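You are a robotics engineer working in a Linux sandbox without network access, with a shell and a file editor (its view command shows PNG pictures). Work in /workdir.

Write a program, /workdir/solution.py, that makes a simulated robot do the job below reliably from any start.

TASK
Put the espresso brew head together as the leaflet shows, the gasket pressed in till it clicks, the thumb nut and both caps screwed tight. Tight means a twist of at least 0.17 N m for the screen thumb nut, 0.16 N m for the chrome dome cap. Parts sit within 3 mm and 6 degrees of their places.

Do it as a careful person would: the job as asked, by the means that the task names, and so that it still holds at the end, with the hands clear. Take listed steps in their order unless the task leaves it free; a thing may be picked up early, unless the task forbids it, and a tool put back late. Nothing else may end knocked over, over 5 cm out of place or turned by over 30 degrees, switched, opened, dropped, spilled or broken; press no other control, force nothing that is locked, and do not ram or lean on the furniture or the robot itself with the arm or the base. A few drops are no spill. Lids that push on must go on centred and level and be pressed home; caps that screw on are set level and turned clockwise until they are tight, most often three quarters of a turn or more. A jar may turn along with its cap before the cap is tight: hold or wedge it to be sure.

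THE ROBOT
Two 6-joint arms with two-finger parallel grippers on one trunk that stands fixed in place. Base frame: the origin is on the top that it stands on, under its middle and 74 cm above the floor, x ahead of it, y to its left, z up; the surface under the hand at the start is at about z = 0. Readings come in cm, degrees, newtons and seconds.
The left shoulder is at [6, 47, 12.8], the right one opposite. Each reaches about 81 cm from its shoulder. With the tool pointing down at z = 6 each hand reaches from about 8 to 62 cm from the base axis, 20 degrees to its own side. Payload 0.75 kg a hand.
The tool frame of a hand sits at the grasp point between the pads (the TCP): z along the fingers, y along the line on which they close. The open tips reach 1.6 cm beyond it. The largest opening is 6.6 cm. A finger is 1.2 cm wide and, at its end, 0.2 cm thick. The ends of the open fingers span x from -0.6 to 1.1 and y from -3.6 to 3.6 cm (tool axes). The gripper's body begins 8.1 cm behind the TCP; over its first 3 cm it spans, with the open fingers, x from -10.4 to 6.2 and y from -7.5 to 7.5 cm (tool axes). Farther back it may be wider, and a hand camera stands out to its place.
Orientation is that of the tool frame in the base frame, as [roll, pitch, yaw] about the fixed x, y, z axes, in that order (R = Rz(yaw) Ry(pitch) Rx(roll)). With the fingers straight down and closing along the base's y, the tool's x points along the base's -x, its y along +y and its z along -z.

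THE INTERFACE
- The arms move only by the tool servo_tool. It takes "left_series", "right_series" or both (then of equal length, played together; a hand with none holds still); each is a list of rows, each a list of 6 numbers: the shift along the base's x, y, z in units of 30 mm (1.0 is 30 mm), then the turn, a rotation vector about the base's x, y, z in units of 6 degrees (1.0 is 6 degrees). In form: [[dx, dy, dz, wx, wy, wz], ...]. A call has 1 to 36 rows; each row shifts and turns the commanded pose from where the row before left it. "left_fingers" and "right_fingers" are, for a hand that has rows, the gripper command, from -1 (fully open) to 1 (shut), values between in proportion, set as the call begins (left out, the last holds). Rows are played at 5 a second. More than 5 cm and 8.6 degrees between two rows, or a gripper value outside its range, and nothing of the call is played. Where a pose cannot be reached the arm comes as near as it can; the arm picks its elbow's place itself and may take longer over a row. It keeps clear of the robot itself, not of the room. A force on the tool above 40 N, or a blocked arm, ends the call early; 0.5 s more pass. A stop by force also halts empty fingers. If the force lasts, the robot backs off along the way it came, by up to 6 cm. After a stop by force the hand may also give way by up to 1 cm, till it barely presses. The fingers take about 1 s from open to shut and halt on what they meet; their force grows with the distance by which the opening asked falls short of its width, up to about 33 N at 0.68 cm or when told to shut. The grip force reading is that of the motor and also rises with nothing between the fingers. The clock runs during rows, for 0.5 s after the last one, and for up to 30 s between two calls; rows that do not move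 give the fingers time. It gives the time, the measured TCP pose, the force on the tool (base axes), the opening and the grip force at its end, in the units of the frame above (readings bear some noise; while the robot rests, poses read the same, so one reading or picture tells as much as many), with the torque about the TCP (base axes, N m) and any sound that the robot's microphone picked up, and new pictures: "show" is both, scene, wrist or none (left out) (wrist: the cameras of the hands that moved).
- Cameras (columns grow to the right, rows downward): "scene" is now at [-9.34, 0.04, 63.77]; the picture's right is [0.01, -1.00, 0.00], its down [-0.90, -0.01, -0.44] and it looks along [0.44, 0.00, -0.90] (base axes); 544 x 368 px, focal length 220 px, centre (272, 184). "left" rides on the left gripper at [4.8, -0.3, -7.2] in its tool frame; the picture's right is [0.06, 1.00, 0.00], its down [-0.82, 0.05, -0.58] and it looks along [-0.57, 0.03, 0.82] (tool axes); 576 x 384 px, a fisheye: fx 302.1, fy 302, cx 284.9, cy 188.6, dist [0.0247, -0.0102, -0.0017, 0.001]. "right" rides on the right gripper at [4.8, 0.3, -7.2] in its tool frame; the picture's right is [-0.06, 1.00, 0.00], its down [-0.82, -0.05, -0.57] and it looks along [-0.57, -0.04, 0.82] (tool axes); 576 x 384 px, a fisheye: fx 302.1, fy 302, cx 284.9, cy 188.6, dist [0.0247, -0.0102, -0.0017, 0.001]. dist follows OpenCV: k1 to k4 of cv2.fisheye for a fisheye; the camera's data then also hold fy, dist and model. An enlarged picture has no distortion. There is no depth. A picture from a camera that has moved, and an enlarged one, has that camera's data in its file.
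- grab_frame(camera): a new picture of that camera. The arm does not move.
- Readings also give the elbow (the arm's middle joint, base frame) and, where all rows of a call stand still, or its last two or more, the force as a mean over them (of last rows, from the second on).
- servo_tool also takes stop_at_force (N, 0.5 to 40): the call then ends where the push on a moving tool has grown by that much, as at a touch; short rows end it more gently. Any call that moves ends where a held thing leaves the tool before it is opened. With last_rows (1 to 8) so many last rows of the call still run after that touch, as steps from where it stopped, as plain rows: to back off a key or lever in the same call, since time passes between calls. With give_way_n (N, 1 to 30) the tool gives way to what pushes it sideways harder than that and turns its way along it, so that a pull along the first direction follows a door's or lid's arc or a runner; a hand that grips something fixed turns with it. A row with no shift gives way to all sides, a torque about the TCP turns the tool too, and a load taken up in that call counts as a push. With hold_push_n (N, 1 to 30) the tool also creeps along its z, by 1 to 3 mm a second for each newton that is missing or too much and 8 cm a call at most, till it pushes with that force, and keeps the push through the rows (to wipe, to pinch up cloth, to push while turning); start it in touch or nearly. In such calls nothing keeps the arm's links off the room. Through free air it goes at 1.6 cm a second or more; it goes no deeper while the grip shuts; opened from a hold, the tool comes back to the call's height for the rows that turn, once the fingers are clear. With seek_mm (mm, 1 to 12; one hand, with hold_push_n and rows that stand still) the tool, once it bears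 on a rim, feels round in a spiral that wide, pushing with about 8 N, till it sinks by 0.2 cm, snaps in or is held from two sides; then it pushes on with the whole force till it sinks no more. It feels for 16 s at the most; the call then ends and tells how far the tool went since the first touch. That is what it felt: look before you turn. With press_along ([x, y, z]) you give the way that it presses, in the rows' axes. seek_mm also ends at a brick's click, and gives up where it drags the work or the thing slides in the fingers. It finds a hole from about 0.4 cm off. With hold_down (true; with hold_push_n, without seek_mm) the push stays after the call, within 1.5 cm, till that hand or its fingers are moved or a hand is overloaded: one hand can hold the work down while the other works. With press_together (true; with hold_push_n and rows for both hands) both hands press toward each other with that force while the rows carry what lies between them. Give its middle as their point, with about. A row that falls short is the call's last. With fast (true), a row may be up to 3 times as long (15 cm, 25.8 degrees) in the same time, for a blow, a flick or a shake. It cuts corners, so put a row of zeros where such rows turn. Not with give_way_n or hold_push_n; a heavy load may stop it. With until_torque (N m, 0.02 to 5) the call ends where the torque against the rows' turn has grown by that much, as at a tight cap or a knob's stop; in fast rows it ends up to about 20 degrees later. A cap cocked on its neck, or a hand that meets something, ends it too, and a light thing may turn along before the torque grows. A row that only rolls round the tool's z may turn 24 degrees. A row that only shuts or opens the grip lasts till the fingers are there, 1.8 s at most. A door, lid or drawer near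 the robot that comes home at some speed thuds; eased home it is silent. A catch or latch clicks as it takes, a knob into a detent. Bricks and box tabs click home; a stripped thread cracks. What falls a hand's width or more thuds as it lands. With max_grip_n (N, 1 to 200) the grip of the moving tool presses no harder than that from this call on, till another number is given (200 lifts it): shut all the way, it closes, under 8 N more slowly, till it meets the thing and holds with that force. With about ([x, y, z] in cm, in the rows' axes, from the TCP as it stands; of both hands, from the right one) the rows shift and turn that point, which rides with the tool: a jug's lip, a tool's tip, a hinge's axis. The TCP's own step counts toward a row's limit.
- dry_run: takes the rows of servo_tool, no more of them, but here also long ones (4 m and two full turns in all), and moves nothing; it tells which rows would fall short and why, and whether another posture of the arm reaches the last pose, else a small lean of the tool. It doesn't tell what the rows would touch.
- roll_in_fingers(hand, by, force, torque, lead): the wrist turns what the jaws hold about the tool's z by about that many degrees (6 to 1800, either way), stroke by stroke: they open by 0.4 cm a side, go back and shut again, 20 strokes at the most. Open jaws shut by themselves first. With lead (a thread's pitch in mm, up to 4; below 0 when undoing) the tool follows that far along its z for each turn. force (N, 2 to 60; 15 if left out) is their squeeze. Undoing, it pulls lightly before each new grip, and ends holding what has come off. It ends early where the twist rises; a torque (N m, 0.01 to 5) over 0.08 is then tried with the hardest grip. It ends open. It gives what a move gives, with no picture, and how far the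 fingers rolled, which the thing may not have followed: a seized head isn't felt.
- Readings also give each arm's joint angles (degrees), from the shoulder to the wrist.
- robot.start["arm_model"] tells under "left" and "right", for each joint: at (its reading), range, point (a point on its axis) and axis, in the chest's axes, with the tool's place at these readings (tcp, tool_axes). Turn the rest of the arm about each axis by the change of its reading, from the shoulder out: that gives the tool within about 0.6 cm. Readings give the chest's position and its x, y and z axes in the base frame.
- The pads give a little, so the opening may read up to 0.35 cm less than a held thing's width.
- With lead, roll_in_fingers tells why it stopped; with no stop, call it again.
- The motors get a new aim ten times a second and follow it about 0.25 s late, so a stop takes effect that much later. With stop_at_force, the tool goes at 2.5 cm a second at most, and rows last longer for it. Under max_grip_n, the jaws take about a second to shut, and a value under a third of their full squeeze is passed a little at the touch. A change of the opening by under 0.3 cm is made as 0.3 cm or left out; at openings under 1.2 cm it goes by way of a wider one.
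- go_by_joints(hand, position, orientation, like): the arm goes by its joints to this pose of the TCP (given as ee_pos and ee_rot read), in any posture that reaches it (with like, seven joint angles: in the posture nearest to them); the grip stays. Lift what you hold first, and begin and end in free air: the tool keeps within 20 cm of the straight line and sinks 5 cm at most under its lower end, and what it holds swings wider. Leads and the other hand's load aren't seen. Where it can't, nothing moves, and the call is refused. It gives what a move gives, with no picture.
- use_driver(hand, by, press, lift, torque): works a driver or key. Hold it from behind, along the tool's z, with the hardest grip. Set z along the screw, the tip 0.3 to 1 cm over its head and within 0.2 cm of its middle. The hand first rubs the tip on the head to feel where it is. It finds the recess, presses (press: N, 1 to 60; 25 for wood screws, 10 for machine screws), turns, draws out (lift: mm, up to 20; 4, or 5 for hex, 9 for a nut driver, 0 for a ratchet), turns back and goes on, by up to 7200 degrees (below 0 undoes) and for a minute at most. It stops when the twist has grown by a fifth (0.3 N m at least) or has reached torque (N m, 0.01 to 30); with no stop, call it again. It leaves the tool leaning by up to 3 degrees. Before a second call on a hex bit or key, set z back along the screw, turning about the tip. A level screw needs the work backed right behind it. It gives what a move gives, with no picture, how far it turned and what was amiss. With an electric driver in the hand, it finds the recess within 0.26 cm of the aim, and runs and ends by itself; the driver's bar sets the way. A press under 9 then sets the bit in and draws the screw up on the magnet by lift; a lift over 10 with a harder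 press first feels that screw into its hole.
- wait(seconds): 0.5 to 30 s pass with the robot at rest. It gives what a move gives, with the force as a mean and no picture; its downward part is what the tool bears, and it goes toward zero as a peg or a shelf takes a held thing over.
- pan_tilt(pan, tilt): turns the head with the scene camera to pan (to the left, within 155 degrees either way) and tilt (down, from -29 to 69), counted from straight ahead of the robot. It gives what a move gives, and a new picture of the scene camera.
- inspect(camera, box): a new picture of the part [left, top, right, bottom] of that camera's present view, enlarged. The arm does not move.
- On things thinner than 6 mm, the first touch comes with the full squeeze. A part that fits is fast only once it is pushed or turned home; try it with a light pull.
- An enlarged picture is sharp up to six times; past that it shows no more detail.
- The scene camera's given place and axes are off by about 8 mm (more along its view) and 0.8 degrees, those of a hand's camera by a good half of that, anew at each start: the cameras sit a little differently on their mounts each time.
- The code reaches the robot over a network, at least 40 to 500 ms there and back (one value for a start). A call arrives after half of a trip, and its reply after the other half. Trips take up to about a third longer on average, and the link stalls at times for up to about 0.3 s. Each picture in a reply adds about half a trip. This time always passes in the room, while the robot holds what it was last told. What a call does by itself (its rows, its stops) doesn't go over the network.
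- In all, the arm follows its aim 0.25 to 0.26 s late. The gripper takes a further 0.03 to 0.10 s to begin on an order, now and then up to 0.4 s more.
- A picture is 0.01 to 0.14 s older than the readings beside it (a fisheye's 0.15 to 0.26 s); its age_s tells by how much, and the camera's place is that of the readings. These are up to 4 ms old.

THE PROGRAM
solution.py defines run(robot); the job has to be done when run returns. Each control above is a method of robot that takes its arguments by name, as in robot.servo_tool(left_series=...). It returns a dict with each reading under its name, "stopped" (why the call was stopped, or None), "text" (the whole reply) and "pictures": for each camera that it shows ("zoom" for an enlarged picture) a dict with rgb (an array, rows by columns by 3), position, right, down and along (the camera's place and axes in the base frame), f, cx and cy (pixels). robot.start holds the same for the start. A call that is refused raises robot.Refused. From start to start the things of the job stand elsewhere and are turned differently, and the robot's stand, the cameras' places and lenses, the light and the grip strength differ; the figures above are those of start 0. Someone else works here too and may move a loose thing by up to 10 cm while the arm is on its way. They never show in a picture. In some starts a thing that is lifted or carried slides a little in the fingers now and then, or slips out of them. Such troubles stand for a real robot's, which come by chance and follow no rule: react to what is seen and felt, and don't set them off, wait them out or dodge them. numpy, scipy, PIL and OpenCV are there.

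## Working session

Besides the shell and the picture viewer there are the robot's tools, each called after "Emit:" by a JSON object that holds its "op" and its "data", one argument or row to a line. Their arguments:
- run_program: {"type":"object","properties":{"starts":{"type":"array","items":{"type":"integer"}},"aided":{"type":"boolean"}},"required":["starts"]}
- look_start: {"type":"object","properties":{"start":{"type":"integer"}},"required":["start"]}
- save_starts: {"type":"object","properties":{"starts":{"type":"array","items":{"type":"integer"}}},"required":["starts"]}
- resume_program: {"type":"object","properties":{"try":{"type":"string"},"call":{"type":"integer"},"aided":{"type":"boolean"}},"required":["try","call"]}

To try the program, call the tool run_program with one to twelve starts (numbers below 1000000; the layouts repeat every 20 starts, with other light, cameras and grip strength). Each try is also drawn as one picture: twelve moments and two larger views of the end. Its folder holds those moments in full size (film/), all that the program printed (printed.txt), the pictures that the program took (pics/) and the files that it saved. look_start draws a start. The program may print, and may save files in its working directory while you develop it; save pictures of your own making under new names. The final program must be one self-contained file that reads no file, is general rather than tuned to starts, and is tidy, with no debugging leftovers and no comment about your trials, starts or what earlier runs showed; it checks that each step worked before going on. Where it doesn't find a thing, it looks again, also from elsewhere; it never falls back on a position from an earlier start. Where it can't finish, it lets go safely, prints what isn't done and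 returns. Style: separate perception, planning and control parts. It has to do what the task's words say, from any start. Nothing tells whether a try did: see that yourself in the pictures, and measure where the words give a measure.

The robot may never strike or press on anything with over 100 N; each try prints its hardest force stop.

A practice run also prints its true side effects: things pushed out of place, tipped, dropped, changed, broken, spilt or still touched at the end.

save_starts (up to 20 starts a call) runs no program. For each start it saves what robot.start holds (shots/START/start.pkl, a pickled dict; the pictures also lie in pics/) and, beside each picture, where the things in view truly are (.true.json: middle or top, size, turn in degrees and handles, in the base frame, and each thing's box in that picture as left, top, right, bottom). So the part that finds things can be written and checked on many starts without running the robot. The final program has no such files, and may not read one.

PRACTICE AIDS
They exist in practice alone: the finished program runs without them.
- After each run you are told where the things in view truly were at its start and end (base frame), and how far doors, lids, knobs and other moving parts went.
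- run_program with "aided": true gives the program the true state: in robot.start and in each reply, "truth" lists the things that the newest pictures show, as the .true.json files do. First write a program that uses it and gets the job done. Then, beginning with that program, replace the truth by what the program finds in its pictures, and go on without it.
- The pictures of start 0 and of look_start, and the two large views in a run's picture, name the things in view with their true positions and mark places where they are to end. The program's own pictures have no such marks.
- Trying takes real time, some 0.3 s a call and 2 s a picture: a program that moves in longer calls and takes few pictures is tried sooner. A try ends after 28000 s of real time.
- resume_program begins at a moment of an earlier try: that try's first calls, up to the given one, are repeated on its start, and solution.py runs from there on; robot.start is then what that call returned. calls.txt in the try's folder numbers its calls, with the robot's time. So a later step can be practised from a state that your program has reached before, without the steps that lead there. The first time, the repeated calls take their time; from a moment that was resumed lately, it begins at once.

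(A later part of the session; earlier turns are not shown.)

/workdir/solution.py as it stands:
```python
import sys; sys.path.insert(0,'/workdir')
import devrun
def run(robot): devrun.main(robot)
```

```bash
cd /workdir && ls && wc -l src/*.py && cat build.py && cat devrun.py
```

```text
__pycache__
build.py
bundle.py
collect.py
dev.py
devrun.py
exp.py
geo0.py
kin.py
lab.py
mont.py
pics
runs
sheet.py
shots
sol.py
solution.py
src
start0
t1.py
t10.py
t11.py
t2.py
t3.py
t4.py
t5.py
t6.py
t7.py
t8.py
t9.py
tmp
u1.py
u10.py
u2.py
u3.py
u4.py
u5.py
u6.py
u7.py
u8.py
u9.py
v1.py
v2.py
v3.py
v4.py
v5.py
vis.py
  101 src/a_geometry.py
   97 src/b_things.py
  271 src/c_edges.py
  241 src/d_find.py
   94 src/e_arm.py
  307 src/f_plan.py
  200 src/g_control.py
  213 src/h_workshop.py
  217 src/i_job.py
 1741 total
import glob,sys
def build(out='/workdir/sol.py',extra=''):
    s=''.join(open(f).read() for f in sorted(glob.glob('/workdir/src/[a-z]_*.py')))
    open(out,'w').write(s+extra)
if __name__=='__main__': build()
"""dev helpers used from solution.py during practice"""
import pickle,time,sys,traceback,numpy as np,functools,io,os
import sol
from sol import *
np.set_printoptions(precision=2,suppress=True,linewidth=220)
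cv2.setNumThreads(1)
USUAL=('time_s','left_ee','right_ee','left_contact','right_contact','left_mean','right_mean','left_torque','right_torque','left_finger_gap','right_finger_gap','left_gripper','right_gripper','left_joint angles','right_joint angles','left_elbow','right_elbow','chest','left joints allow','right joints allow','head pan','truth')
class Logged:
    def __init__(s,robot,base=0): s._r=robot; s.start=robot.start; s.Refused=robot.Refused; s.log=[]; s.state=robot.start; s.tag=''; s.base=base; s.truth={}
    def __getattr__(s,name):
        f=getattr(s._r,name)
        def call(**k):
            r=f(**k)
            if 'left_ee_pos' in r: s.state=r
            fr=sys._getframe(2); st=[]
            while fr and len(st)<8:
                if fr.f_code.co_filename.endswith('sol.py'): st.append(fr.f_code.co_name)
                fr=fr.f_back
            s.log.append(dict(name=name,tag=s.tag+' '+'<'.join(st),args=k,reply=r,state={a:b for a,b in s.state.items() if a!='pictures'}))
            if name!='inspect':
                odd=[x for x in r['text'].split('\n') if not x.startswith(USUAL) and 'torque grew' not in x]
                if odd: print('   !! call',s.n,'<'.join(st[:4]),odd)
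            return r
        return call
    @property
    def n(s): return s.base+len(s.log)
    def save(s): pickle.dump(s.log,open('log.pkl','wb'))
    def true(s,kind,near):
        key={'brass diffuser':'diffuser','shower screen':'shower','group gasket':'gasket','thumb nut':'nut','valve pin':'pin','valve spring':'spring','jet filter':'filter','dome cap':'cap','body':'body'}[getattr(kind,'name',kind)]
        for l in s.log[::-1][:3]:
            c=[t for t in l['reply'].get('truth',[]) if key in t['name']]
            if c:
                t=min(c,key=lambda t:norm(np.array(t['centre'][:2])-near[:2])); return f"T{t['centre'][:2]} z{t['foot_top_z']} tilt{t['tilt']}"+(f" yaw{t['yaw']}" if key=='body' else '')
        return ''
class P(pickle.Pickler):
    def persistent_id(s,o):
        if isinstance(o,Kind): return ('k',o.name)
        if isinstance(o,Shape):
            for k in KINDS:
                if k.shape is o: return ('s',k.name)
        if isinstance(o,Logged): return ('r','')
class U(pickle.Unpickler):
    robot=None
    def persistent_load(s,p):
        if p[0]=='r': return s.robot
        k=[k for k in KINDS if k.name==p[1]][0]; return k if p[0]=='k' else k.shape
def checkpoint(shop,name):
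    r=shop.link.robot; rd=shop.link.readings; shop.link.readings={a:b for a,b in rd.items() if a!='pictures'}
    P(open(f'ck_{name}.pkl','wb')).dump((shop,r.n)); shop.link.readings=rd
    print('== CK',name,'call',r.n,'t',rd['time_s'],'cpu %.0f'%time.process_time())
def restore(robot,path):
    u=U(open(path,'rb')); u.robot=robot; shop,n=u.load()
    if robot is not None:
        robot.base=n
        if 'left_ee_pos' in robot.start: shop.link.readings=robot.start
    return shop
last={}
def wrap_(owner,name,after,before=None):
    f=getattr(owner,name)
    @functools.wraps(f)
    def g(*a,**k):
        if before: before(*a,**k)
        try: out=f(*a,**k)
        except Setback as e:
            if after: after('SETBACK',*a,**k)
            raise
        if after: after(out,*a,**k)
        return out
    setattr(owner,name,g)
def instrument(r):
    def m(): return '%.2f'%last['fit'].matches[0] if last.get('fit') else '-'
    for n in('fit_part','fit_load'): wrap_(sol,n,lambda out,*a,**k:last.update(fit=out))
    wrap_(sol,'refind_body',lambda out,*a,**k:last.update(body=out))
    W,A,H=Workshop,Assembler,Hand
    wrap_(W,'see_part',lambda o,w,h,kind,place,reach:print('  %d part'%r.n,m(),o,r.true(kind,place)))
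    def ld(o,w,h,fresh=False):
        if h.load is None: print('  %d load LOST gap'%r.n,h.gap); return
        p=h.load.pose; print('  %d load'%r.n,m(),'gap',h.gap,'top',carry(p,UP*h.load.kind.shape.height),'axis',np.degrees(p[:2,2]).round(1),'foot',(h.tool@p)[:3,3],r.true(h.load.kind,h.tool[:3,3]))
    wrap_(W,'see_load',ld)
    def bd(o,w,h):
        f=last['body']; b=o[0] if isinstance(o,tuple) else o
        print('  %d body'%r.n,*(('NONE',) if b is None else (np.round(f.matches,2),[int(c) for c in f.counts],b[:3,3],'yaw %.1f'%heading(b[:3,0]),'tilt %.1f'%angle_between(b[:3,2],UP))),r.true('body',w.body[:3,3]))
    wrap_(W,'see_body',bd)
    wrap_(W,'see_on_body',lambda o,w,h,kind,body,foot,*a:print('  %d onbody'%r.n,m(),None if o is None else carry(inv(body),o[:3,3])-foot,'at %.2f'%foot[2],'' if o is None else 'tilt %.1f'%angle_between(o[:3,2],body[:3,2]),r.true(kind,carry(body,foot))))
    wrap_(W,'search',None,lambda w,kind,near:print('  %d SEARCH'%r.n,kind.name,near))
    wrap_(A,'take',None,lambda a,h,kind,g:print(' %d take'%r.n,h.side,kind.name,g.place,'twist %.0f lean %d cost %.1f'%(wrap(g.yaw-heading(g.place-SHOULDERS[h.side])),g.lean,g.cost)))
    wrap_(A,'put_down',lambda o,a,h,*x:print(' %d PUT DOWN'%r.n,h.side,h.tool[:3,3]))
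    wrap_(H,'lower',lambda o,h,goal,*a,**k:print('  %d lowered left %.2f'%(r.n,o),'miss',h.miss(goal)[:2],'push %.1f'%h.push))
    wrap_(H,'stroke',lambda o,h,held,angle,t:print('  %d stroke %d/%d'%(r.n,o[0],angle),o[1],'twist %.2f'%h.twist,'F',h.read('contact_force'),'gap',h.gap))
    def tg(o,h,held,t):
        tw=[]
        for l in r.log[::-1][1:]:
            if 'play<tighten' not in l['tag']: break
            tw.append(l['reply'][h.side+'_torque'][2])
        print('  %d tighten'%r.n,o,'target %.2f'%t,tw[::-1],'gap',h.gap)
    wrap_(H,'tighten',tg)
    def pr(o,a,h,step):
        print('  %d pressed'%r.n,[(l['reply'].get(h.side+'_mean force'),l['reply']['heard']) for l in r.log if l['reply'].get('heard') and 'press' in l['tag']])
    wrap_(A,'press',pr)
    def start(a,step): r.tag=str(STEPS.index(step)); checkpoint(a.shop,r.tag); print('STEP',r.tag,step.text)
    wrap_(A,'do',None,start)
def main(robot,resume=None,step=0,stop=99):
    r=Logged(robot); instrument(r)
    try:
        if resume is None and stop==99: return sol.run(r)
        if resume is None: shop=Workshop(r); shop.survey()
        else: shop=restore(r,f'/workdir/runs/{resume}/ck_{step}.pkl')
        a=Assembler(shop)
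        for s in STEPS[step:stop]: a.do(s)
        shop.park(); print('dev done')
    finally:
        r.save(); print('calls',r.n,'pics',sum(l['name']=='inspect' for l in r.log),'cpu %.0f'%time.process_time())
```

```bash
cd /workdir && cat src/a_geometry.py src/b_things.py
```

```text
"""Puts the espresso brew head together with two arms and their hand cameras.

Lengths are in cm, angles in degrees, poses are 4 x 4 matrices. The file runs from the general
to the particular: geometry, the things, perception, the arm model, planning, control, the job.
"""
from dataclasses import dataclass

import cv2
import numpy as np
from numpy.linalg import inv, norm
from scipy.optimize import least_squares, linear_sum_assignment
from scipy.spatial.transform import Rotation

# ======================================================================================
# Geometry
# ======================================================================================

UP = np.array([0.0, 0.0, 1.0])


def unit(v):
    return v / np.maximum(norm(v, axis=-1, keepdims=True), 1e-9)


def turn(vector):
    """The rotation matrix of a rotation vector."""
    return cv2.Rodrigues(np.radians(np.asarray(vector, float)))[0]


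def turn_of(matrix):
    """The rotation vector of a rotation matrix."""
    return Rotation.from_matrix(matrix).as_rotvec(degrees=True)


def pose(position=(0, 0, 0), rotation=np.eye(3)):
    result = np.eye(4)
    result[:3, :3], result[:3, 3] = rotation, position
    return result


def pivot(point, vector):
    """The motion that turns about a point by a rotation vector."""
    rotation = turn(vector)
    return pose(point - rotation @ point, rotation)


def carry(frame, points):
    """Points given in a frame, expressed in that frame's parent."""
    return np.asarray(points, float) @ frame[:3, :3].T + frame[:3, 3]


def step_between(start, end):
    """The shift and the rotation vector that lead from one pose to another."""
    return np.r_[end[:3, 3] - start[:3, 3], turn_of(end[:3, :3] @ start[:3, :3].T)]


def stepped(start, step):
    return pose(start[:3, 3] + step[:3], turn(step[3:]) @ start[:3, :3])


def raised(frame, height):
    return pose(UP * height) @ frame


def flat(v):
    return np.multiply(v, [1, 1, 0])


def heading(v):
    return np.degrees(np.arctan2(v[1], v[0]))


def towards(degrees):
    return np.array([np.cos(np.radians(degrees)), np.sin(np.radians(degrees)), 0.0])


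def standing(frame):
    """A pose set level on the table."""
    return pose(flat(frame[:3, 3]), turn(UP * heading(frame[:3, 0])))


def wrap(degrees):
    return (degrees + 180.0) % 360.0 - 180.0


def angle_between(a, b):
    return np.degrees(np.arctan2(norm(np.cross(a, b)), np.dot(a, b)))


def turn_onto(a, b):
    """The smallest rotation vector that takes direction a to direction b."""
    return unit(np.cross(a, b)) * angle_between(a, b)


def fingers_down(yaw, lean=0.0):
    """Tool axes with the camera facing yaw and the fingers leaning that way from straight down."""
    return turn(UP * yaw) @ turn([0, -lean, 0]) @ np.diag([-1.0, 1.0, -1.0])


def box_corners(xs, ys, zs):
    return np.array([[x, y, z] for x in xs for y in ys for z in zs], float)


# ======================================================================================
# The things
# ======================================================================================


@dataclass(frozen=True)
class Shape:
    """A round thing that stands on z = 0."""
    drums: tuple    # (radius, bottom, top) of the cylinders that make up its outside
    rims: tuple     # (radius, height) of its sharp circles
    wire: float = 0.0       # the radius of the wire, if it is a coil

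    @property
    def radius(self):
        return max(radius for radius, _, _ in self.drums)

    @property
    def height(self):
        return max([top for _, _, top in self.drums] + [z for _, z in self.rims])


# The body's frame lies on the table under the middle of its board, x from bowl to flange.
BOARD = np.array([11.95, 6.45, 1.58])   # half length, half width, height of the upper edge
BOWL, MIDDLE_PORT, END_PORT = (np.array([x, 0.0, 0.0]) for x in (-5.5, 2.2, 8.0))
NECK = ((1.2, 6.5, 7.17),)
NECK_RIMS = ((1.6, 6.38), (1.52, 6.5), (1.2, 7.17), (1.09, 7.3))
BODY = (
    (BOWL, Shape(((3.6, 4.4, 5.59),), ((3.6, 5.59), (3.53, 5.7), (2.93, 5.7), (2.84, 5.59)))),
    (BOWL, Shape(((0.3, 5.6, 8.1),), ())),
    (MIDDLE_PORT, Shape(NECK, NECK_RIMS + ((1.05, 7.3), (0.93, 7.17)))),
    (END_PORT, Shape(NECK, NECK_RIMS + ((0.83, 7.3), (0.73, 7.17)))),
)


@dataclass(frozen=True)
class Kind:
    """A kind of part, and how it is gripped."""
    name: str
    colour: str
    shape: Shape
    width: float            # between the fingers
    depth: float            # of the fingertips under its top
    force: float            # N
    axis: tuple = (0.25, 0.0)   # where its axis passes the fingertips, in the tool's x and y


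DIFFUSER = Kind("brass diffuser", "brass", Shape(
    ((2.0, 0.12, 1.46),), ((2.0, 1.46), (1.9, 1.6), (0.435, 1.6), (0.355, 1.42))), 4.0, 0.9, 20)
SCREEN = Kind("shower screen", "steel", Shape(
    ((2.2, 0.05, 1.12),), ((2.2, 1.12), (2.165, 1.2), (0.375, 1.22))), 4.4, 0.7, 15)
GASKET = Kind("group gasket", "red", Shape(
    ((2.8, 0.12, 1.36),), ((2.8, 1.36), (2.7, 1.5), (2.365, 1.48), (2.265, 1.37))),
    0.55, 0.6, 12, (0.25, -2.53))
NUT = Kind("thumb nut", "brass", Shape(
    ((1.19, 0.1, 1.32),), ((1.2, 1.32), (1.125, 1.4), (0.407, 1.4), (0.333, 1.32))),
    2.4, 0.9, 22, (0.05, 0.0))
PIN = Kind("valve pin", "brass", Shape(
    ((0.9, 0.15, 1.6), (0.6, 1.6, 3.84)), ((0.9, 1.6), (0.6, 3.84), (0.45, 4.0))), 1.2, 1.2, 20)
SPRING = Kind("valve spring", "steel", Shape(
    ((0.83, 0.17, 2.23),), ((0.76, 2.4),), 0.07), 1.75, 1.0, 15)
FILTER = Kind("jet filter", "blue", Shape(
    ((0.7, 0.1, 3.89),), ((0.7, 2.75), (0.7, 3.89), (0.6, 4.0))), 1.4, 1.1, 15)
CAP = Kind("dome cap", "steel", Shape(
    ((1.59, 0.1, 2.61), (1.4, 2.61, 3.1)), ((1.6, 2.61), (1.55, 2.73), (1.4, 3.1))),
    3.2, 1.8, 22, (0.05, 0.0))
KINDS = (DIFFUSER, SCREEN, GASKET, NUT, PIN, SPRING, FILTER, CAP)


@dataclass(frozen=True, eq=False)
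class Step:
    """A step of the leaflet. The heights are those of the part's foot."""
    text: str
    kind: Kind
    site: np.ndarray
    entry: float        # where it first has to fit
    let_go: float       # down to where the fingers take it
    seat: float         # where it ends
    pressed: bool = False
    pitch: float = 0.0  # of its thread

    def foot(self, height):
        return self.site + UP * height


STEPS = (
    Step("diffuser on the stud", DIFFUSER, BOWL, 8.1, 5.3, 5.2),
    Step("screen on the stud", SCREEN, BOWL, 8.1, 5.9, 5.8),
    Step("gasket round the screen", GASKET, BOWL, 7.0, 6.45, 5.2, pressed=True),
    Step("thumb nut on the stud", NUT, BOWL, 8.1, 7.6, 7.0, pitch=0.1),
    Step("pin into the middle port", PIN, MIDDLE_PORT, 7.3, 5.1, 5.0),
    Step("spring over the pin", SPRING, MIDDLE_PORT, 9.0, 6.8, 6.6),
    Step("filter into the end port", FILTER, END_PORT, 7.3, 5.1, 5.0),
    Step("cap on the middle port", CAP, MIDDLE_PORT, 9.0, 7.1, 6.6, pitch=0.15),
    Step("cap on the end port", CAP, END_PORT, 9.0, 7.1, 6.6, pitch=0.15),
)
```

```bash
cd /workdir && cat src/c_edges.py
```

```text
# ======================================================================================
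# Perception: laying models over pictures
# ======================================================================================


class View:
    """An enlarged, undistorted picture. Its methods take points in the camera's own axes."""

    def __init__(self, picture):
        self.image = cv2.GaussianBlur(picture["rgb"].astype(np.float32), (0, 0), 0.7)
        self.focal = picture["f"]
        self.centre = np.array([picture["cx"], picture["cy"]]) - 0.5
        self.free = np.ones(self.image.shape[:2], np.uint8)     # 0 where the hand is in the way
        self.free[[0, -1]] = self.free[:, [0, -1]] = 0

    def pixels(self, points):
        return points[..., :2] / np.maximum(points[..., 2:], 0.05) * self.focal + self.centre

    def rays(self, pixels):
        slopes = (np.asarray(pixels, float) - self.centre) / self.focal
        return np.concatenate([slopes, np.ones_like(slopes[..., :1])], axis=-1)

    def sample(self, pixels, layer=None):
        layer = self.image if layer is None else layer
        grid = pixels.astype(np.float32).reshape(len(pixels), -1, 2)
        values = cv2.remap(layer, grid, None, cv2.INTER_LINEAR, borderMode=cv2.BORDER_REPLICATE)
        return values.reshape(pixels.shape[:-1] + layer.shape[2:])

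    def shows(self, pixels):
        return self.sample(pixels, self.free) > 0

    def cover(self, corners, margin=0.0):
        """Marks the picture as blocked behind a convex solid, grown by a margin."""
        corners = (corners[:, None] + box_corners(*[(-margin, margin)] * 3)).reshape(-1, 3)
        hull = cv2.convexHull(np.clip(self.pixels(corners), -3e4, 3e4).astype(np.int32))
        cv2.fillConvexPoly(self.free, hull, 0)


# An outline is an N x 3 x 3 array: for each sample its point, the edge's direction there and
# the direction out of the material.

def straight_edge(start, end, outward, count):
    points = np.linspace(start, end, count)
    directions = unit(np.subtract(end, start)), np.asarray(outward, float)
    return np.stack([points, *(np.broadcast_to(d, points.shape) for d in directions)], axis=1)


def round_edge(radius, height):
    angles = np.linspace(0, 2 * np.pi, int(24 + 20 * radius), endpoint=False)
    outward = np.c_[np.cos(angles), np.sin(angles), 0 * angles]
    return np.stack([radius * outward + UP * height, np.cross(UP, outward), outward], axis=1)


def shifted(outline, shift):
    return outline + np.outer([1, 0, 0], shift)


def behind_drums(points, eye, drums, margin=-0.03):
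    """Which points an eye cannot see for the upright cylinders of a shape."""
    hidden = np.zeros(len(points), bool)
    ray = eye - points
    nearest = -(points[:, :2] * ray[:, :2]).sum(1) / np.maximum((ray[:, :2] ** 2).sum(1), 1e-9)
    for radius, bottom, top in drums:
        low, high = ((z - points[:, 2]) / np.maximum(ray[:, 2], 1e-6)
                     for z in (bottom - margin, top + margin))
        along = np.clip(nearest, np.maximum(low, 0), np.maximum(high, 0))
        passes = norm(points[:, :2] + along[:, None] * ray[:, :2], axis=1) < radius + margin
        hidden |= passes & (high > 0)
    return hidden


def coil_outline(shape, eye):
    """A coil's silhouette, inside and out; the edges between its turns are too alike to be used."""
    radius, bottom, top = shape.drums[0]
    rings = np.concatenate([round_edge(radius - shape.wire, z)
                            for z in np.linspace(bottom + shape.wire, top - shape.wire, 9)])
    core, along = rings[:, 0], rings[:, 1]
    across = unit(np.cross(along, eye - core))
    outline = np.concatenate([np.stack([core + shape.wire * side, along, side], axis=1)
                              for side in (across, -across)])
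    beside = outline[:, 0] + 0.04 * outline[:, 2]
    passes = norm(np.cross(core - beside[:, None], unit(beside - eye)[:, None]), axis=-1).min(1)
    return outline[passes > shape.wire + 0.02]


def round_outline(shape, eye, with_foot=True):
    """The rims and flanks of a round thing that an eye sees."""
    if shape.wire:
        return coil_outline(shape, eye)
    edges = [round_edge(*rim) for rim in shape.rims]
    if with_foot:
        edges.append(round_edge(*shape.drums[0][:2]))
    for radius, bottom, top in shape.drums:
        if norm(eye[:2]) > 1.3 * radius:
            spread = np.degrees(np.arccos(radius / norm(eye[:2])))
            count = 2 + int(8 * (top - bottom) * norm(unit(eye)[:2]))
            for side in (towards(heading(eye) - spread), towards(heading(eye) + spread)):
                edges.append(straight_edge(radius * side + UP * (bottom + 0.1),
                                           radius * side + UP * (top - 0.1), side, count))
    outline = np.concatenate(edges) if edges else np.zeros((0, 3, 3))
    return outline[~behind_drums(outline[:, 0], eye, shape.drums)]


def board_outline(eye):
    """The board's silhouette against the table."""
    edges = []
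    for axis, sign in ((0, -1), (0, 1), (1, -1), (1, 1)):
        outward, along = np.eye(3)[axis] * sign, np.eye(3)[1 - axis] * (BOARD[1 - axis] - 0.5)
        middle = outward * BOARD[axis] + UP * (0.08 if eye @ outward > BOARD[axis] else BOARD[2])
        edges.append(straight_edge(middle - along, middle + along, outward, 40))
    return np.concatenate(edges)


def unhidden(outline, eye, things):
    """What an eye sees of an outline past round things, given as (place, shape)."""
    for place, shape in things:
        outline = outline[~behind_drums(outline[:, 0] - place, eye - place, shape.drums)]
    return outline


def body_outline(eye, fitted=()):
    """The edges of the bowl, the ports and the parts fitted to them, given as (place, shape)."""
    things = [*BODY, *fitted]
    edges = [shifted(round_outline(shape, eye - place, with_foot=False), place)
             for place, shape in things if not shape.wire]
    return unhidden(np.concatenate(edges), eye, things)


# A finger tapers toward its tip. Each of its faces: place at the tip, slope per cm back.
OPEN, TIP_Z = 6.6, 1.6
FINGER_FAR, FINGER_NEAR = (-0.21, -0.342), (0.78, 0.209)
FINGER_INNER, FINGER_OUTER = (0.0, 0.091), (0.197, 0.415)


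def finger_point(x_face, y_face, back, half_gap):
    y = abs(half_gap) + y_face[0] + y_face[1] * back
    return np.array([x_face[0] + x_face[1] * back, np.copysign(y, half_gap), TIP_Z - back])


def finger_corners(half_gap, length=5.5):
    return np.array([finger_point(x_face, y_face, back, half_gap) for back in (0, length)
                     for x_face in (FINGER_FAR, FINGER_NEAR)
                     for y_face in (FINGER_INNER, FINGER_OUTER)])


def finger_outline(gap):
    """The silhouette of the open fingers' ends in their hand's camera, in tool axes."""
    edges = []
    for half in (-gap / 2, gap / 2):
        for faces, outward in (((FINGER_FAR, FINGER_INNER), (-1, -half / gap, 0)),
                               ((FINGER_NEAR, FINGER_OUTER), (1, half / gap, 0))):
            edges.append(straight_edge(finger_point(*faces, 0.2, half),
                                       finger_point(*faces, 2.2, half), outward, 20))
        ends = [finger_point(face, FINGER_INNER, 0, half) for face in (FINGER_FAR, FINGER_NEAR)]
        edges.append(straight_edge(*np.linspace(*ends, 11)[[1, -2]], UP, 12))
    return np.concatenate(edges)


def woodiness(rgb):
    return np.clip((rgb[..., 0] - rgb[..., 1]) / (rgb[..., 0] + rgb[..., 1] + 20), -0.08, 0.1) * 300


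def blackness(rgb):
    return -np.clip(rgb[..., 1], 25, 70)


def project(view, frame, outline):
    """The pixels of an outline's points and its outward normals in the picture."""
    pixels = view.pixels(carry(frame, outline[:, 0]))
    along, outward = (view.pixels(carry(frame, outline[:, 0] + 0.01 * outline[:, k])) - pixels
                      for k in (1, 2))
    normals = unit(np.c_[along[:, 1], -along[:, 0]])
    return pixels, normals * np.where((normals * outward).sum(1) < 0, -1, 1)[:, None]


def find_edges(view, pixels, normals, reach, trait=None):
    """How far along each normal the picture has an edge, and where one was found at all.

    With a trait, only a step from much of it to little of it counts; else any change of colour.
    """
    pitch = max(0.5, reach / 25)
    steps = np.arange(-np.ceil(reach / pitch) - 3, np.ceil(reach / pitch) + 4) * pitch
    line = pixels[:, None] + steps[:, None] * normals[:, None]
    colours = view.sample(line)
    if trait is None:
        strength = norm(colours[:, 4:] - colours[:, :-4], axis=-1)
    else:
        strength = trait(colours[:, :-4]) - trait(colours[:, 4:])
    free = view.shows(line)
    strength *= free[:, 4:] & free[:, :-4]
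    steps = steps[2:-2]
    weighted = strength * np.exp(-0.5 * (steps / reach) ** 2)
    summits = (strength[:, 1:-1] >= strength[:, 2:]) & (strength[:, 1:-1] >= strength[:, :-2])
    best = (weighted[:, 1:-1] * summits).argmax(1) + 1
    before, peak, after = (strength[np.arange(len(best)), best + k] for k in (-1, 0, 1))
    found = (peak > 12) & (peak >= before) & (peak >= after) & (before > 0) & (after > 0)
    nudge = 0.5 * (before - after) / np.minimum(before - 2 * peak + after, -1e-6)
    return steps[best] + pitch * np.clip(nudge, -0.5, 0.5), found


@dataclass
class Fit:
    frame: np.ndarray           # the model's pose in the camera's axes
    information: np.ndarray     # of a step (shift, turn) of the model in its own axes
    matches: list               # per outline: the share of its visible points that met an edge
    counts: list                # per outline: how many of its points are in view


def fit_outlines(view, guess, outlines, reaches, spread, start=None):
    """Moves a model till its outlines lie on the picture's edges.

    outlines(eye, reach) lists (outline, trait); spread says how far the guess may be off in
    each of the model's six directions; reaches are the widths of the search, in pixels.
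    """
    frame = guess if start is None else start
    prior = np.diag(1.0 / np.square(spread))
    for reach in reaches:
        points, normals, targets, sights = [], [], [], []
        for outline, trait in outlines(inv(frame)[:3, 3], reach):
            outline = outline[carry(frame, outline[:, 0])[:, 2] > 2.0]
            if len(outline) == 0:
                sights.append((0, 0))
                continue
            pixels, normal = project(view, frame, outline)
            offsets, found = find_edges(view, pixels, normal, reach, trait)
            found &= view.shows(pixels) | (reach > 10)
            sights.append((found.sum(), view.shows(pixels).sum()))
            points.append(outline[found, 0])
            normals.append(normal[found])
            targets.append((pixels + offsets[:, None] * normal)[found])
        points, normals, targets = (np.concatenate(a + [np.zeros((0, n))])
                                    for a, n in ((points, 3), (normals, 2), (targets, 2)))
        noise = max(reach / 4, 0.6)
        for _ in range(4):
            seen = carry(frame, points)
            misses = ((view.pixels(seen) - targets) * normals).sum(1)
            slope = np.c_[normals, -(normals * seen[:, :2]).sum(1) / seen[:, 2]]
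            slope = (slope * view.focal / seen[:, 2:]) @ frame[:3, :3]
            jacobian = np.c_[slope, np.radians(np.cross(points, slope))]
            weights = 0.2 / (noise ** 2 + misses ** 2)      # neighbours' errors go together
            information = (jacobian.T * weights) @ jacobian
            off = step_between(np.eye(4), inv(guess) @ frame)
            step = -np.linalg.solve(information + prior, jacobian.T @ (weights * misses) + prior @ off)
            frame = frame @ stepped(np.eye(4), step)
    close = np.split(np.abs(misses) < max(1.2, reach / 2), np.cumsum([n for n, _ in sights])[:-1])
    return Fit(frame, information, [c.sum() / max(n, 1) for c, (_, n) in zip(close, sights)],
               [n for _, n in sights])


def slide_into_place(view, frame, outline, reach):
    """Slides a model across the line of sight, by up to reach cm, to where edges run along it.

    Gives its new pose and the mean strength of the edges there (0 to 1).
    """
    size = view.focal / frame[2, 3]
    blur = max(1.0, 0.03 * size)
    pixels, normals = project(view, frame, outline)
    corner = np.floor(pixels.min(0) - reach * size - 4 * blur)
    extent = np.minimum(np.ptp(pixels, axis=0) + 2 * reach * size + 8 * blur, 1200).astype(int)
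    window = corner + np.stack(np.meshgrid(*map(np.arange, extent)), -1)
    smooth = cv2.GaussianBlur(view.sample(window), (0, 0), blur)
    across, down = (cv2.Sobel(smooth, cv2.CV_32F, 1 - k, k) * blur / 8 for k in (0, 1))
    grain = np.dstack([(across ** 2 - down ** 2).sum(-1), 2 * (across * down).sum(-1)])
    grain *= (view.shows(window) / (norm(grain, axis=-1) + 25))[..., None]
    doubled = np.c_[normals[:, 0] ** 2 - normals[:, 1] ** 2, 2 * normals[:, 0] * normals[:, 1]]
    steps = np.arange(-reach * size, reach * size, max(blur, reach * size / 30))
    shifts = np.stack(np.meshgrid(steps, steps), -1).reshape(-1, 2)
    scores = (view.sample(pixels - corner + shifts[:, None], grain) * doubled).sum(-1).mean(-1)
    return pose((*shifts[scores.argmax()] / size, 0)) @ frame, scores.max()
```

```bash
cd /workdir && cat src/d_find.py src/e_arm.py
```

```text
# ======================================================================================
# Perception: finding the fingers, the body and the parts
# ======================================================================================


def find_tips(view, mount, gap):
    """The point between the open fingers' tips in the camera's axes, or None."""
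    outline = finger_outline(gap)
    fit = fit_outlines(view, inv(mount), lambda eye, reach: [(outline, blackness if reach > 3 else None)],
                       (45, 25, 12, 6, 3, 2), [0.5] * 6)
    return carry(fit.frame, UP * TIP_Z) if fit.matches[0] > 0.8 else None


def seen_from_above(view, camera, height, xs, ys, layer):
    """A layer of the picture mapped on a level plane, and where the picture shows that plane."""
    points = carry(inv(camera), np.stack(np.broadcast_arrays(xs[None], ys[:, None], height), -1))
    pixels = view.pixels(points)
    return view.sample(pixels, layer), view.shows(pixels) & (points[..., 2] > 1)


def spot_board(view, camera):
    """The best match of a wooden rectangle on the teal table: its score and its pose."""
    cell = 0.75
    xs, ys = np.arange(-15, 75, cell), np.arange(-55, 55, cell)
    red, green, blue = np.moveaxis(np.log(view.image + 10), -1, 0)
    wood = (red - green > 0.12) & (green - blue > 0.2) & (green > np.log(55))
    teal = red - green < -0.08
    layers, shown = seen_from_above(view, camera, BOARD[2], xs, ys,
                                    np.dstack([wood, teal]).astype(np.float32))
    wood, teal = np.moveaxis(layers * shown[..., None], -1, 0)
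    grid = np.stack(np.meshgrid(*[np.arange(-24, 25) * cell] * 2), -1)
    best = (0.0, np.eye(4))
    for yaw in range(0, 180, 10):
        outside = (np.abs(grid @ turn(UP * yaw)[:2, :2]) - BOARD[:2]).max(-1)
        board, border = ((band / band.sum()).astype(np.float32) for band in
                         ((-4 < outside) & (outside < -0.5), (1 < outside) & (outside < 4)))
        score = (np.clip(cv2.filter2D(wood - teal, -1, board), 0, 1)
                 * np.clip(cv2.filter2D(teal - wood, -1, border), 0, 1))
        row, column = np.unravel_index(score.argmax(), score.shape)
        if score.max() > best[0]:
            best = (score.max(), pose((xs[column], ys[row], 0), turn(UP * yaw)))
    return best


def fit_body(view, guess, spread, reaches, fitted=(), start=None):
    """Fits the board's edges and, in the narrower searches, the brew head's."""
    def outlines(eye, reach):
        found = [(board_outline(eye), woodiness if reach > 3 else None)]
        return found + [(body_outline(eye, fitted), None)] if reach <= 6 else found

    return fit_outlines(view, guess, outlines, reaches, spread, start)


def refind_body(view, guess, fitted=(), spread=(2, 2, 2, 3, 3, 3)):
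    """Fits the body from a guess that is a few cm off at most. Gives None if it does not fit."""
    board = fit_body(view, guess, spread, (30, 15, 8)).frame
    slid, _ = slide_into_place(view, board, body_outline(inv(board)[:3, 3], fitted), 1.5)
    fit = max((fit_body(view, guess, spread, (6, 6, 4, 3, 2, 1.5, 1.5), fitted, start)
               for start in (guess, board, slid)), key=lambda each: sum(each.matches))
    return fit if fit.matches[0] > 0.6 and fit.matches[1] > 0.65 else None


def find_body(view, camera, fitted=()):
    """Finds and fits the body anywhere in a picture, or gives None."""
    score, rough = spot_board(view, camera)
    if score < 0.15:
        return None
    board = fit_body(view, inv(camera) @ rough, [4, 4, 4, 6, 6, 10], (60, 40, 25, 15)).frame
    return refind_body(view, board, fitted) or refind_body(view, board @ pivot(UP, UP * 180), fitted)


def fit_part(view, guess, shape, reach, spread, others=()):
    """Fits a round part that is up to reach cm from the guess, across the line of sight.

    others are the round things that may hide some of it, placed from its foot.
    """
    def outlines(eye, _):
        return [(unhidden(round_outline(shape, eye), eye, others), None)]

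    start, _ = slide_into_place(view, guess, outlines(inv(guess)[:3, 3], 0)[0][0], reach)
    size = view.focal / guess[2, 3]
    reaches = [max(1.5, size * cm) for cm in (0.12, 0.08, 0.05, 0.035, 0.035)]
    return fit_outlines(view, guess, outlines, reaches, spread, start)


def fit_load(view, mount, kind, held, fresh):
    """Fits a part in the fingers, from its last known pose in the tool's axes.

    Fresh from the table, its height is known. Later it may have slid along the fingers.
    """
    shape = kind.shape
    if fresh:
        held = pose((0, kind.axis[1] - carry(held, UP * shape.height)[1], 0)) @ held
    if shape.wire:
        spread = [0.2, 0.01, 0.01, 0.3, 0.5, 0.01] if fresh else [0.04, 0.01, 0.4, 0.3, 0.5, 0.01]
    else:
        spread = [0.2, 0.1, 0.1, 2, 2, 0.01] if fresh else [0.15, 0.1, 0.3, 2, 4, 0.01]
    fit = fit_part(view, inv(mount) @ held, shape, 0.4, spread)
    if not fresh and fit.matches[0] < 0.6:
        slid = [fit_part(view, inv(mount) @ held @ pose(UP * z), shape, 0.5, spread) for z in (-0.8, -0.4, 0.4)]
        best = max(slid, key=lambda each: each.matches[0])
        fit = best if best.matches[0] > fit.matches[0] + 0.15 else fit
    return fit


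def tints(view):
    """Each pixel's colour (red and blue against green) less the table's there; and bare table."""
    logs = np.log(cv2.GaussianBlur(view.image, (0, 0), 0.8) + 12)
    tint = logs[..., [0, 2]] - logs[..., [1]]
    teal = (tint[..., 0] < -0.1) & (np.abs(tint[..., 1] + 0.07) < 0.2) & (view.image[..., 1] > 35)

    def spread(layer):
        small = cv2.resize(layer.astype(np.float32), (48, 48), interpolation=cv2.INTER_AREA)
        return cv2.resize(cv2.GaussianBlur(small, (0, 0), 2.5), teal.shape[::-1])

    usual = np.median(tint[teal], axis=0) if teal.any() else np.array([-0.25, -0.07])
    table = (spread(tint * teal[..., None]) + 1e-3 * usual) / (spread(teal) + 1e-3)[..., None]
    return tint - table, (norm(tint - table, axis=-1) < 0.11) & (table[..., 0] < -0.1)


def colour_of(tint):
    """Names the colour of a set of pixels."""
    red, blue = np.median(tint[norm(tint, axis=1) >= np.median(norm(tint, axis=1))], axis=0)
    if blue > 0.2 and red < 0.15:
        return "blue"
    if red > 0.85 and blue > -0.2:
        return "red"
    return "brass" if blue < -0.13 else "steel"


def silhouette(view, frame, drums):
    """The convex outline in the picture of a round thing's cylinders."""
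    points = np.concatenate([round_edge(radius, z)[::3, 0] for radius, *ends in drums for z in ends])
    return cv2.convexHull(view.pixels(carry(frame, points)).astype(np.float32))


def overlap(a, b):
    return cv2.intersectConvexConvex(a, b)[0]


@dataclass
class Spot:
    """Something that may be a part of this kind, standing at this place on the table."""
    kind: Kind
    place: np.ndarray
    score: float
    sharpness: float    # pixels per cm


def spot_parts(view, camera, tint, bare):
    """What stands apart on the table: for each blob, its likeness to each kind of its colour."""
    mask = cv2.morphologyEx((~bare).astype(np.uint8), cv2.MORPH_OPEN, np.ones((3, 3)))
    blobs = cv2.findContours(mask * view.free, cv2.RETR_CCOMP, cv2.CHAIN_APPROX_NONE)
    spots = []
    for contour, links in zip(blobs[0], blobs[1][0] if blobs[0] else ()):
        hull = cv2.convexHull(contour).astype(np.float32)
        area = cv2.contourArea(hull)
        if links[3] >= 0 or area < 25:
            continue
        ray = camera[:3, :3] @ unit(view.rays(contour[:, 0].mean(0)))
        if ray[2] > -0.5:
            continue
        inside = cv2.fillConvexPoly(np.zeros_like(mask), hull.astype(np.int32), 1) & mask
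        colour = colour_of(tint[inside > 0])
        for kind in (kind for kind in KINDS if kind.colour == colour):
            radius, _, top = kind.shape.drums[-1]
            frame = inv(camera) @ pose(flat(camera[:3, 3] + ray * (0.8 * top - camera[2, 3]) / ray[2]))
            if not 0.25 < area / (np.pi * (radius * view.focal / frame[2, 3]) ** 2) < 9:
                continue
            if view.shows(silhouette(view, frame, [(radius, top)])[:, 0]).mean() > 0.8:
                spots.append(liken(view, camera, frame, kind, hull))
    return spots


def liken(view, camera, frame, kind, blob):
    """Lays a kind's outline on a blob: its top must be filled, and nothing stand out beyond it."""
    frame, edges = slide_into_place(view, frame, round_outline(kind.shape, inv(frame)[:3, 3]), 0.8)
    radius, _, top = kind.shape.drums[-1]
    face, whole = silhouette(view, frame, [(radius, top)]), silhouette(view, frame, kind.shape.drums)
    score = overlap(face, blob) / cv2.contourArea(face) * overlap(whole, blob) / cv2.contourArea(blob)
    centre = carry(camera @ frame, UP * top)
    ray = centre - camera[:3, 3]
    return Spot(kind, flat(centre + ray * (top - centre[2]) / ray[2]),
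                score * max(edges, 0), view.focal / frame[2, 3])


class Table:
    """What the looks so far have shown of the table: where it is bare, and where parts stand."""

    XS, YS = np.arange(-25.0, 85.0), np.arange(-75.0, 76.0)

    def __init__(self):
        self.bare = np.zeros((len(self.YS), len(self.XS)), bool)
        self.spots = []

    def add_look(self, view, camera, body):
        tint, bare = tints(view)
        layer = bare.astype(np.float32)
        seen, shown = seen_from_above(view, camera, 0.0, self.XS, self.YS, layer)
        self.bare |= shown & (seen > 0.9)
        self.spots = [spot for spot in self.spots if not self._gone(spot, view, camera, layer)]
        self.spots += [spot for spot in spot_parts(view, camera, tint, bare)
                       if (np.abs(carry(inv(body), spot.place)) > BOARD).any()]

    @staticmethod
    def _gone(spot, view, camera, bare):
        around = np.concatenate([round_edge(r, spot.kind.shape.height)[:, 0] for r in (0.4, 1.0, 2.4)])
        points = carry(inv(camera), spot.place + around)
        pixels = view.pixels(points)
        sharp = view.focal / max(points[:, 2].max(), 1.0) > 0.7 * spot.sharpness
        return sharp and view.shows(pixels).all() and view.sample(pixels, bare).mean() > 0.99

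    def forget(self, place, kinds=KINDS):
        self.spots = [spot for spot in self.spots
                      if spot.kind not in kinds or norm(flat(spot.place - place)) > 2.5]

    def clusters(self):
        """The spots, grouped by place, each group with its sharpest first."""
        groups = []
        for spot in sorted(self.spots, key=lambda spot: -spot.sharpness * spot.score):
            near = [group for group in groups if norm(group[0].place - spot.place) < 2.5]
            if near:
                near[0].append(spot)
            else:
                groups.append([spot])
        return groups

    def assign(self, kinds):
        """The likeliest place for each of these parts, or None where there is none."""
        groups = self.clusters()
        support = np.zeros((len(kinds), len(groups) + len(kinds)))
        for row, kind in enumerate(kinds):
            for column, group in enumerate(groups):
                support[row, column] = sum(spot.score ** 3 * spot.sharpness
                                           for spot in group if spot.kind == kind)
        _, columns = linear_sum_assignment(np.sqrt(support), maximize=True)
        return [next(spot.place for spot in groups[column] if spot.kind == kind)
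                if support[row, column] > 0.3 else None
                for row, (kind, column) in enumerate(zip(kinds, columns))]


# ======================================================================================
# The arm model: reach, and the difference between the readings and where the hand truly is
# ======================================================================================

SHOULDERS = {"left": np.array([6.0, 47.0, 12.8]), "right": np.array([6.0, -47.0, 12.8])}
UPPER_ARM, FOREARM, HAND = 30.58, 30.0, 20.0


def skeleton(side, tool):
    """A point on each of the six joint axes, and the axes, for a pose of the tool."""
    shoulder, wrist = SHOULDERS[side], tool[:3, 3] - HAND * tool[:3, 2]
    span = norm(wrist - shoulder)
    across = unit(np.cross(UP, wrist - shoulder))
    cosine = (UPPER_ARM ** 2 + span ** 2 - FOREARM ** 2) / (2 * UPPER_ARM * span)
    rise = np.degrees(np.arccos(np.clip(cosine, -1, 1)))
    elbow = shoulder + UPPER_ARM * turn(-rise * across) @ unit(wrist - shoulder)
    forearm = unit(wrist - elbow)
    axes = [UP, across, across, forearm, unit(np.cross(forearm, tool[:3, 2])), tool[:3, 2]]
    return np.array([shoulder, shoulder, elbow, wrist, wrist, wrist]), np.array(axes)


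class ArmModel:
    """Offsets of the six joints, their sag under the arm's weight, and the camera's mount."""

    SPREAD = np.r_[[4.0] * 6, [0.8] * 4, [0.5] * 3]     # offsets, sags, the mount's turn

    def __init__(self, side, mount):
        self.side = side
        self.given_mount = mount
        self.tips_seen = inv(mount)[:3] @ [0, 0, TIP_Z, 1]
        self.errors = np.zeros(len(self.SPREAD))

    def mount(self, errors=None):
        """The camera in the tool's axes: turned as calibrated, placed as it sees the tips."""
        errors = self.errors if errors is None else errors
        rotation = turn(errors[10:]) @ self.given_mount[:3, :3]
        return pose(UP * TIP_Z - rotation @ self.tips_seen, rotation)

    def true_pose(self, reading, errors=None):
        errors = self.errors if errors is None else errors
        points, axes = skeleton(self.side, reading)
        masses = np.array([points[3], points[3], reading[:3, 3], reading[:3, 3]])
        levers = (np.cross(masses - points[1:5], -UP) * axes[1:5]).sum(1) / [50, 30, 20, 20]
        angles = errors[:6] + np.r_[0, errors[6:10] * levers, 0]
        result = reading
        for point, axis, angle in zip(points[::-1], axes[::-1], angles[::-1]):
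            result = pivot(point, axis * angle) @ result
        return result

    def reading_for(self, true):
        reading = true
        for _ in range(6):
            reading = stepped(reading, step_between(self.true_pose(reading), true))
        return reading

    def camera(self, reading, errors=None):
        return self.true_pose(reading, errors) @ self.mount(errors)


@dataclass
class Sighting:
    """The body as one hand's camera saw it."""
    model: ArmModel
    reading: np.ndarray
    fit: Fit


def calibrate(models, sightings, body):
    """Fits the arms' errors to all sightings of the body. Gives the body's pose."""
    count = len(ArmModel.SPREAD)
    floor = np.diag(np.square([0.04, 0.04, 0.04, 0.1, 0.1, 0.1]))
    weights = [np.linalg.cholesky(inv(inv(s.fit.information + 1e-3 * np.eye(6)) + floor)).T
               for s in sightings]

    def unpack(values):
        errors = dict(zip(models, values[3:].reshape(-1, count)))
        return pose((*values[:2], 0), turn(UP * values[2])), errors

    def misses(values):
        frame, errors = unpack(values)
        result = [errors[model] / ArmModel.SPREAD for model in models]
        for sighting, weight in zip(sightings, weights):
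            camera = sighting.model.camera(sighting.reading, errors[sighting.model])
            off = weight @ step_between(np.eye(4), inv(sighting.fit.frame) @ inv(camera) @ frame)
            result.append(off / (1 + off @ off / 30) ** 0.25)
        return np.concatenate(result)

    first = np.r_[body[:2, 3], heading(body[:3, 0]), np.ravel([model.errors for model in models])]
    body, errors = unpack(least_squares(misses, first, max_nfev=12, ftol=1e-3).x)
    for model in models:
        model.errors = errors[model]
    return body
```

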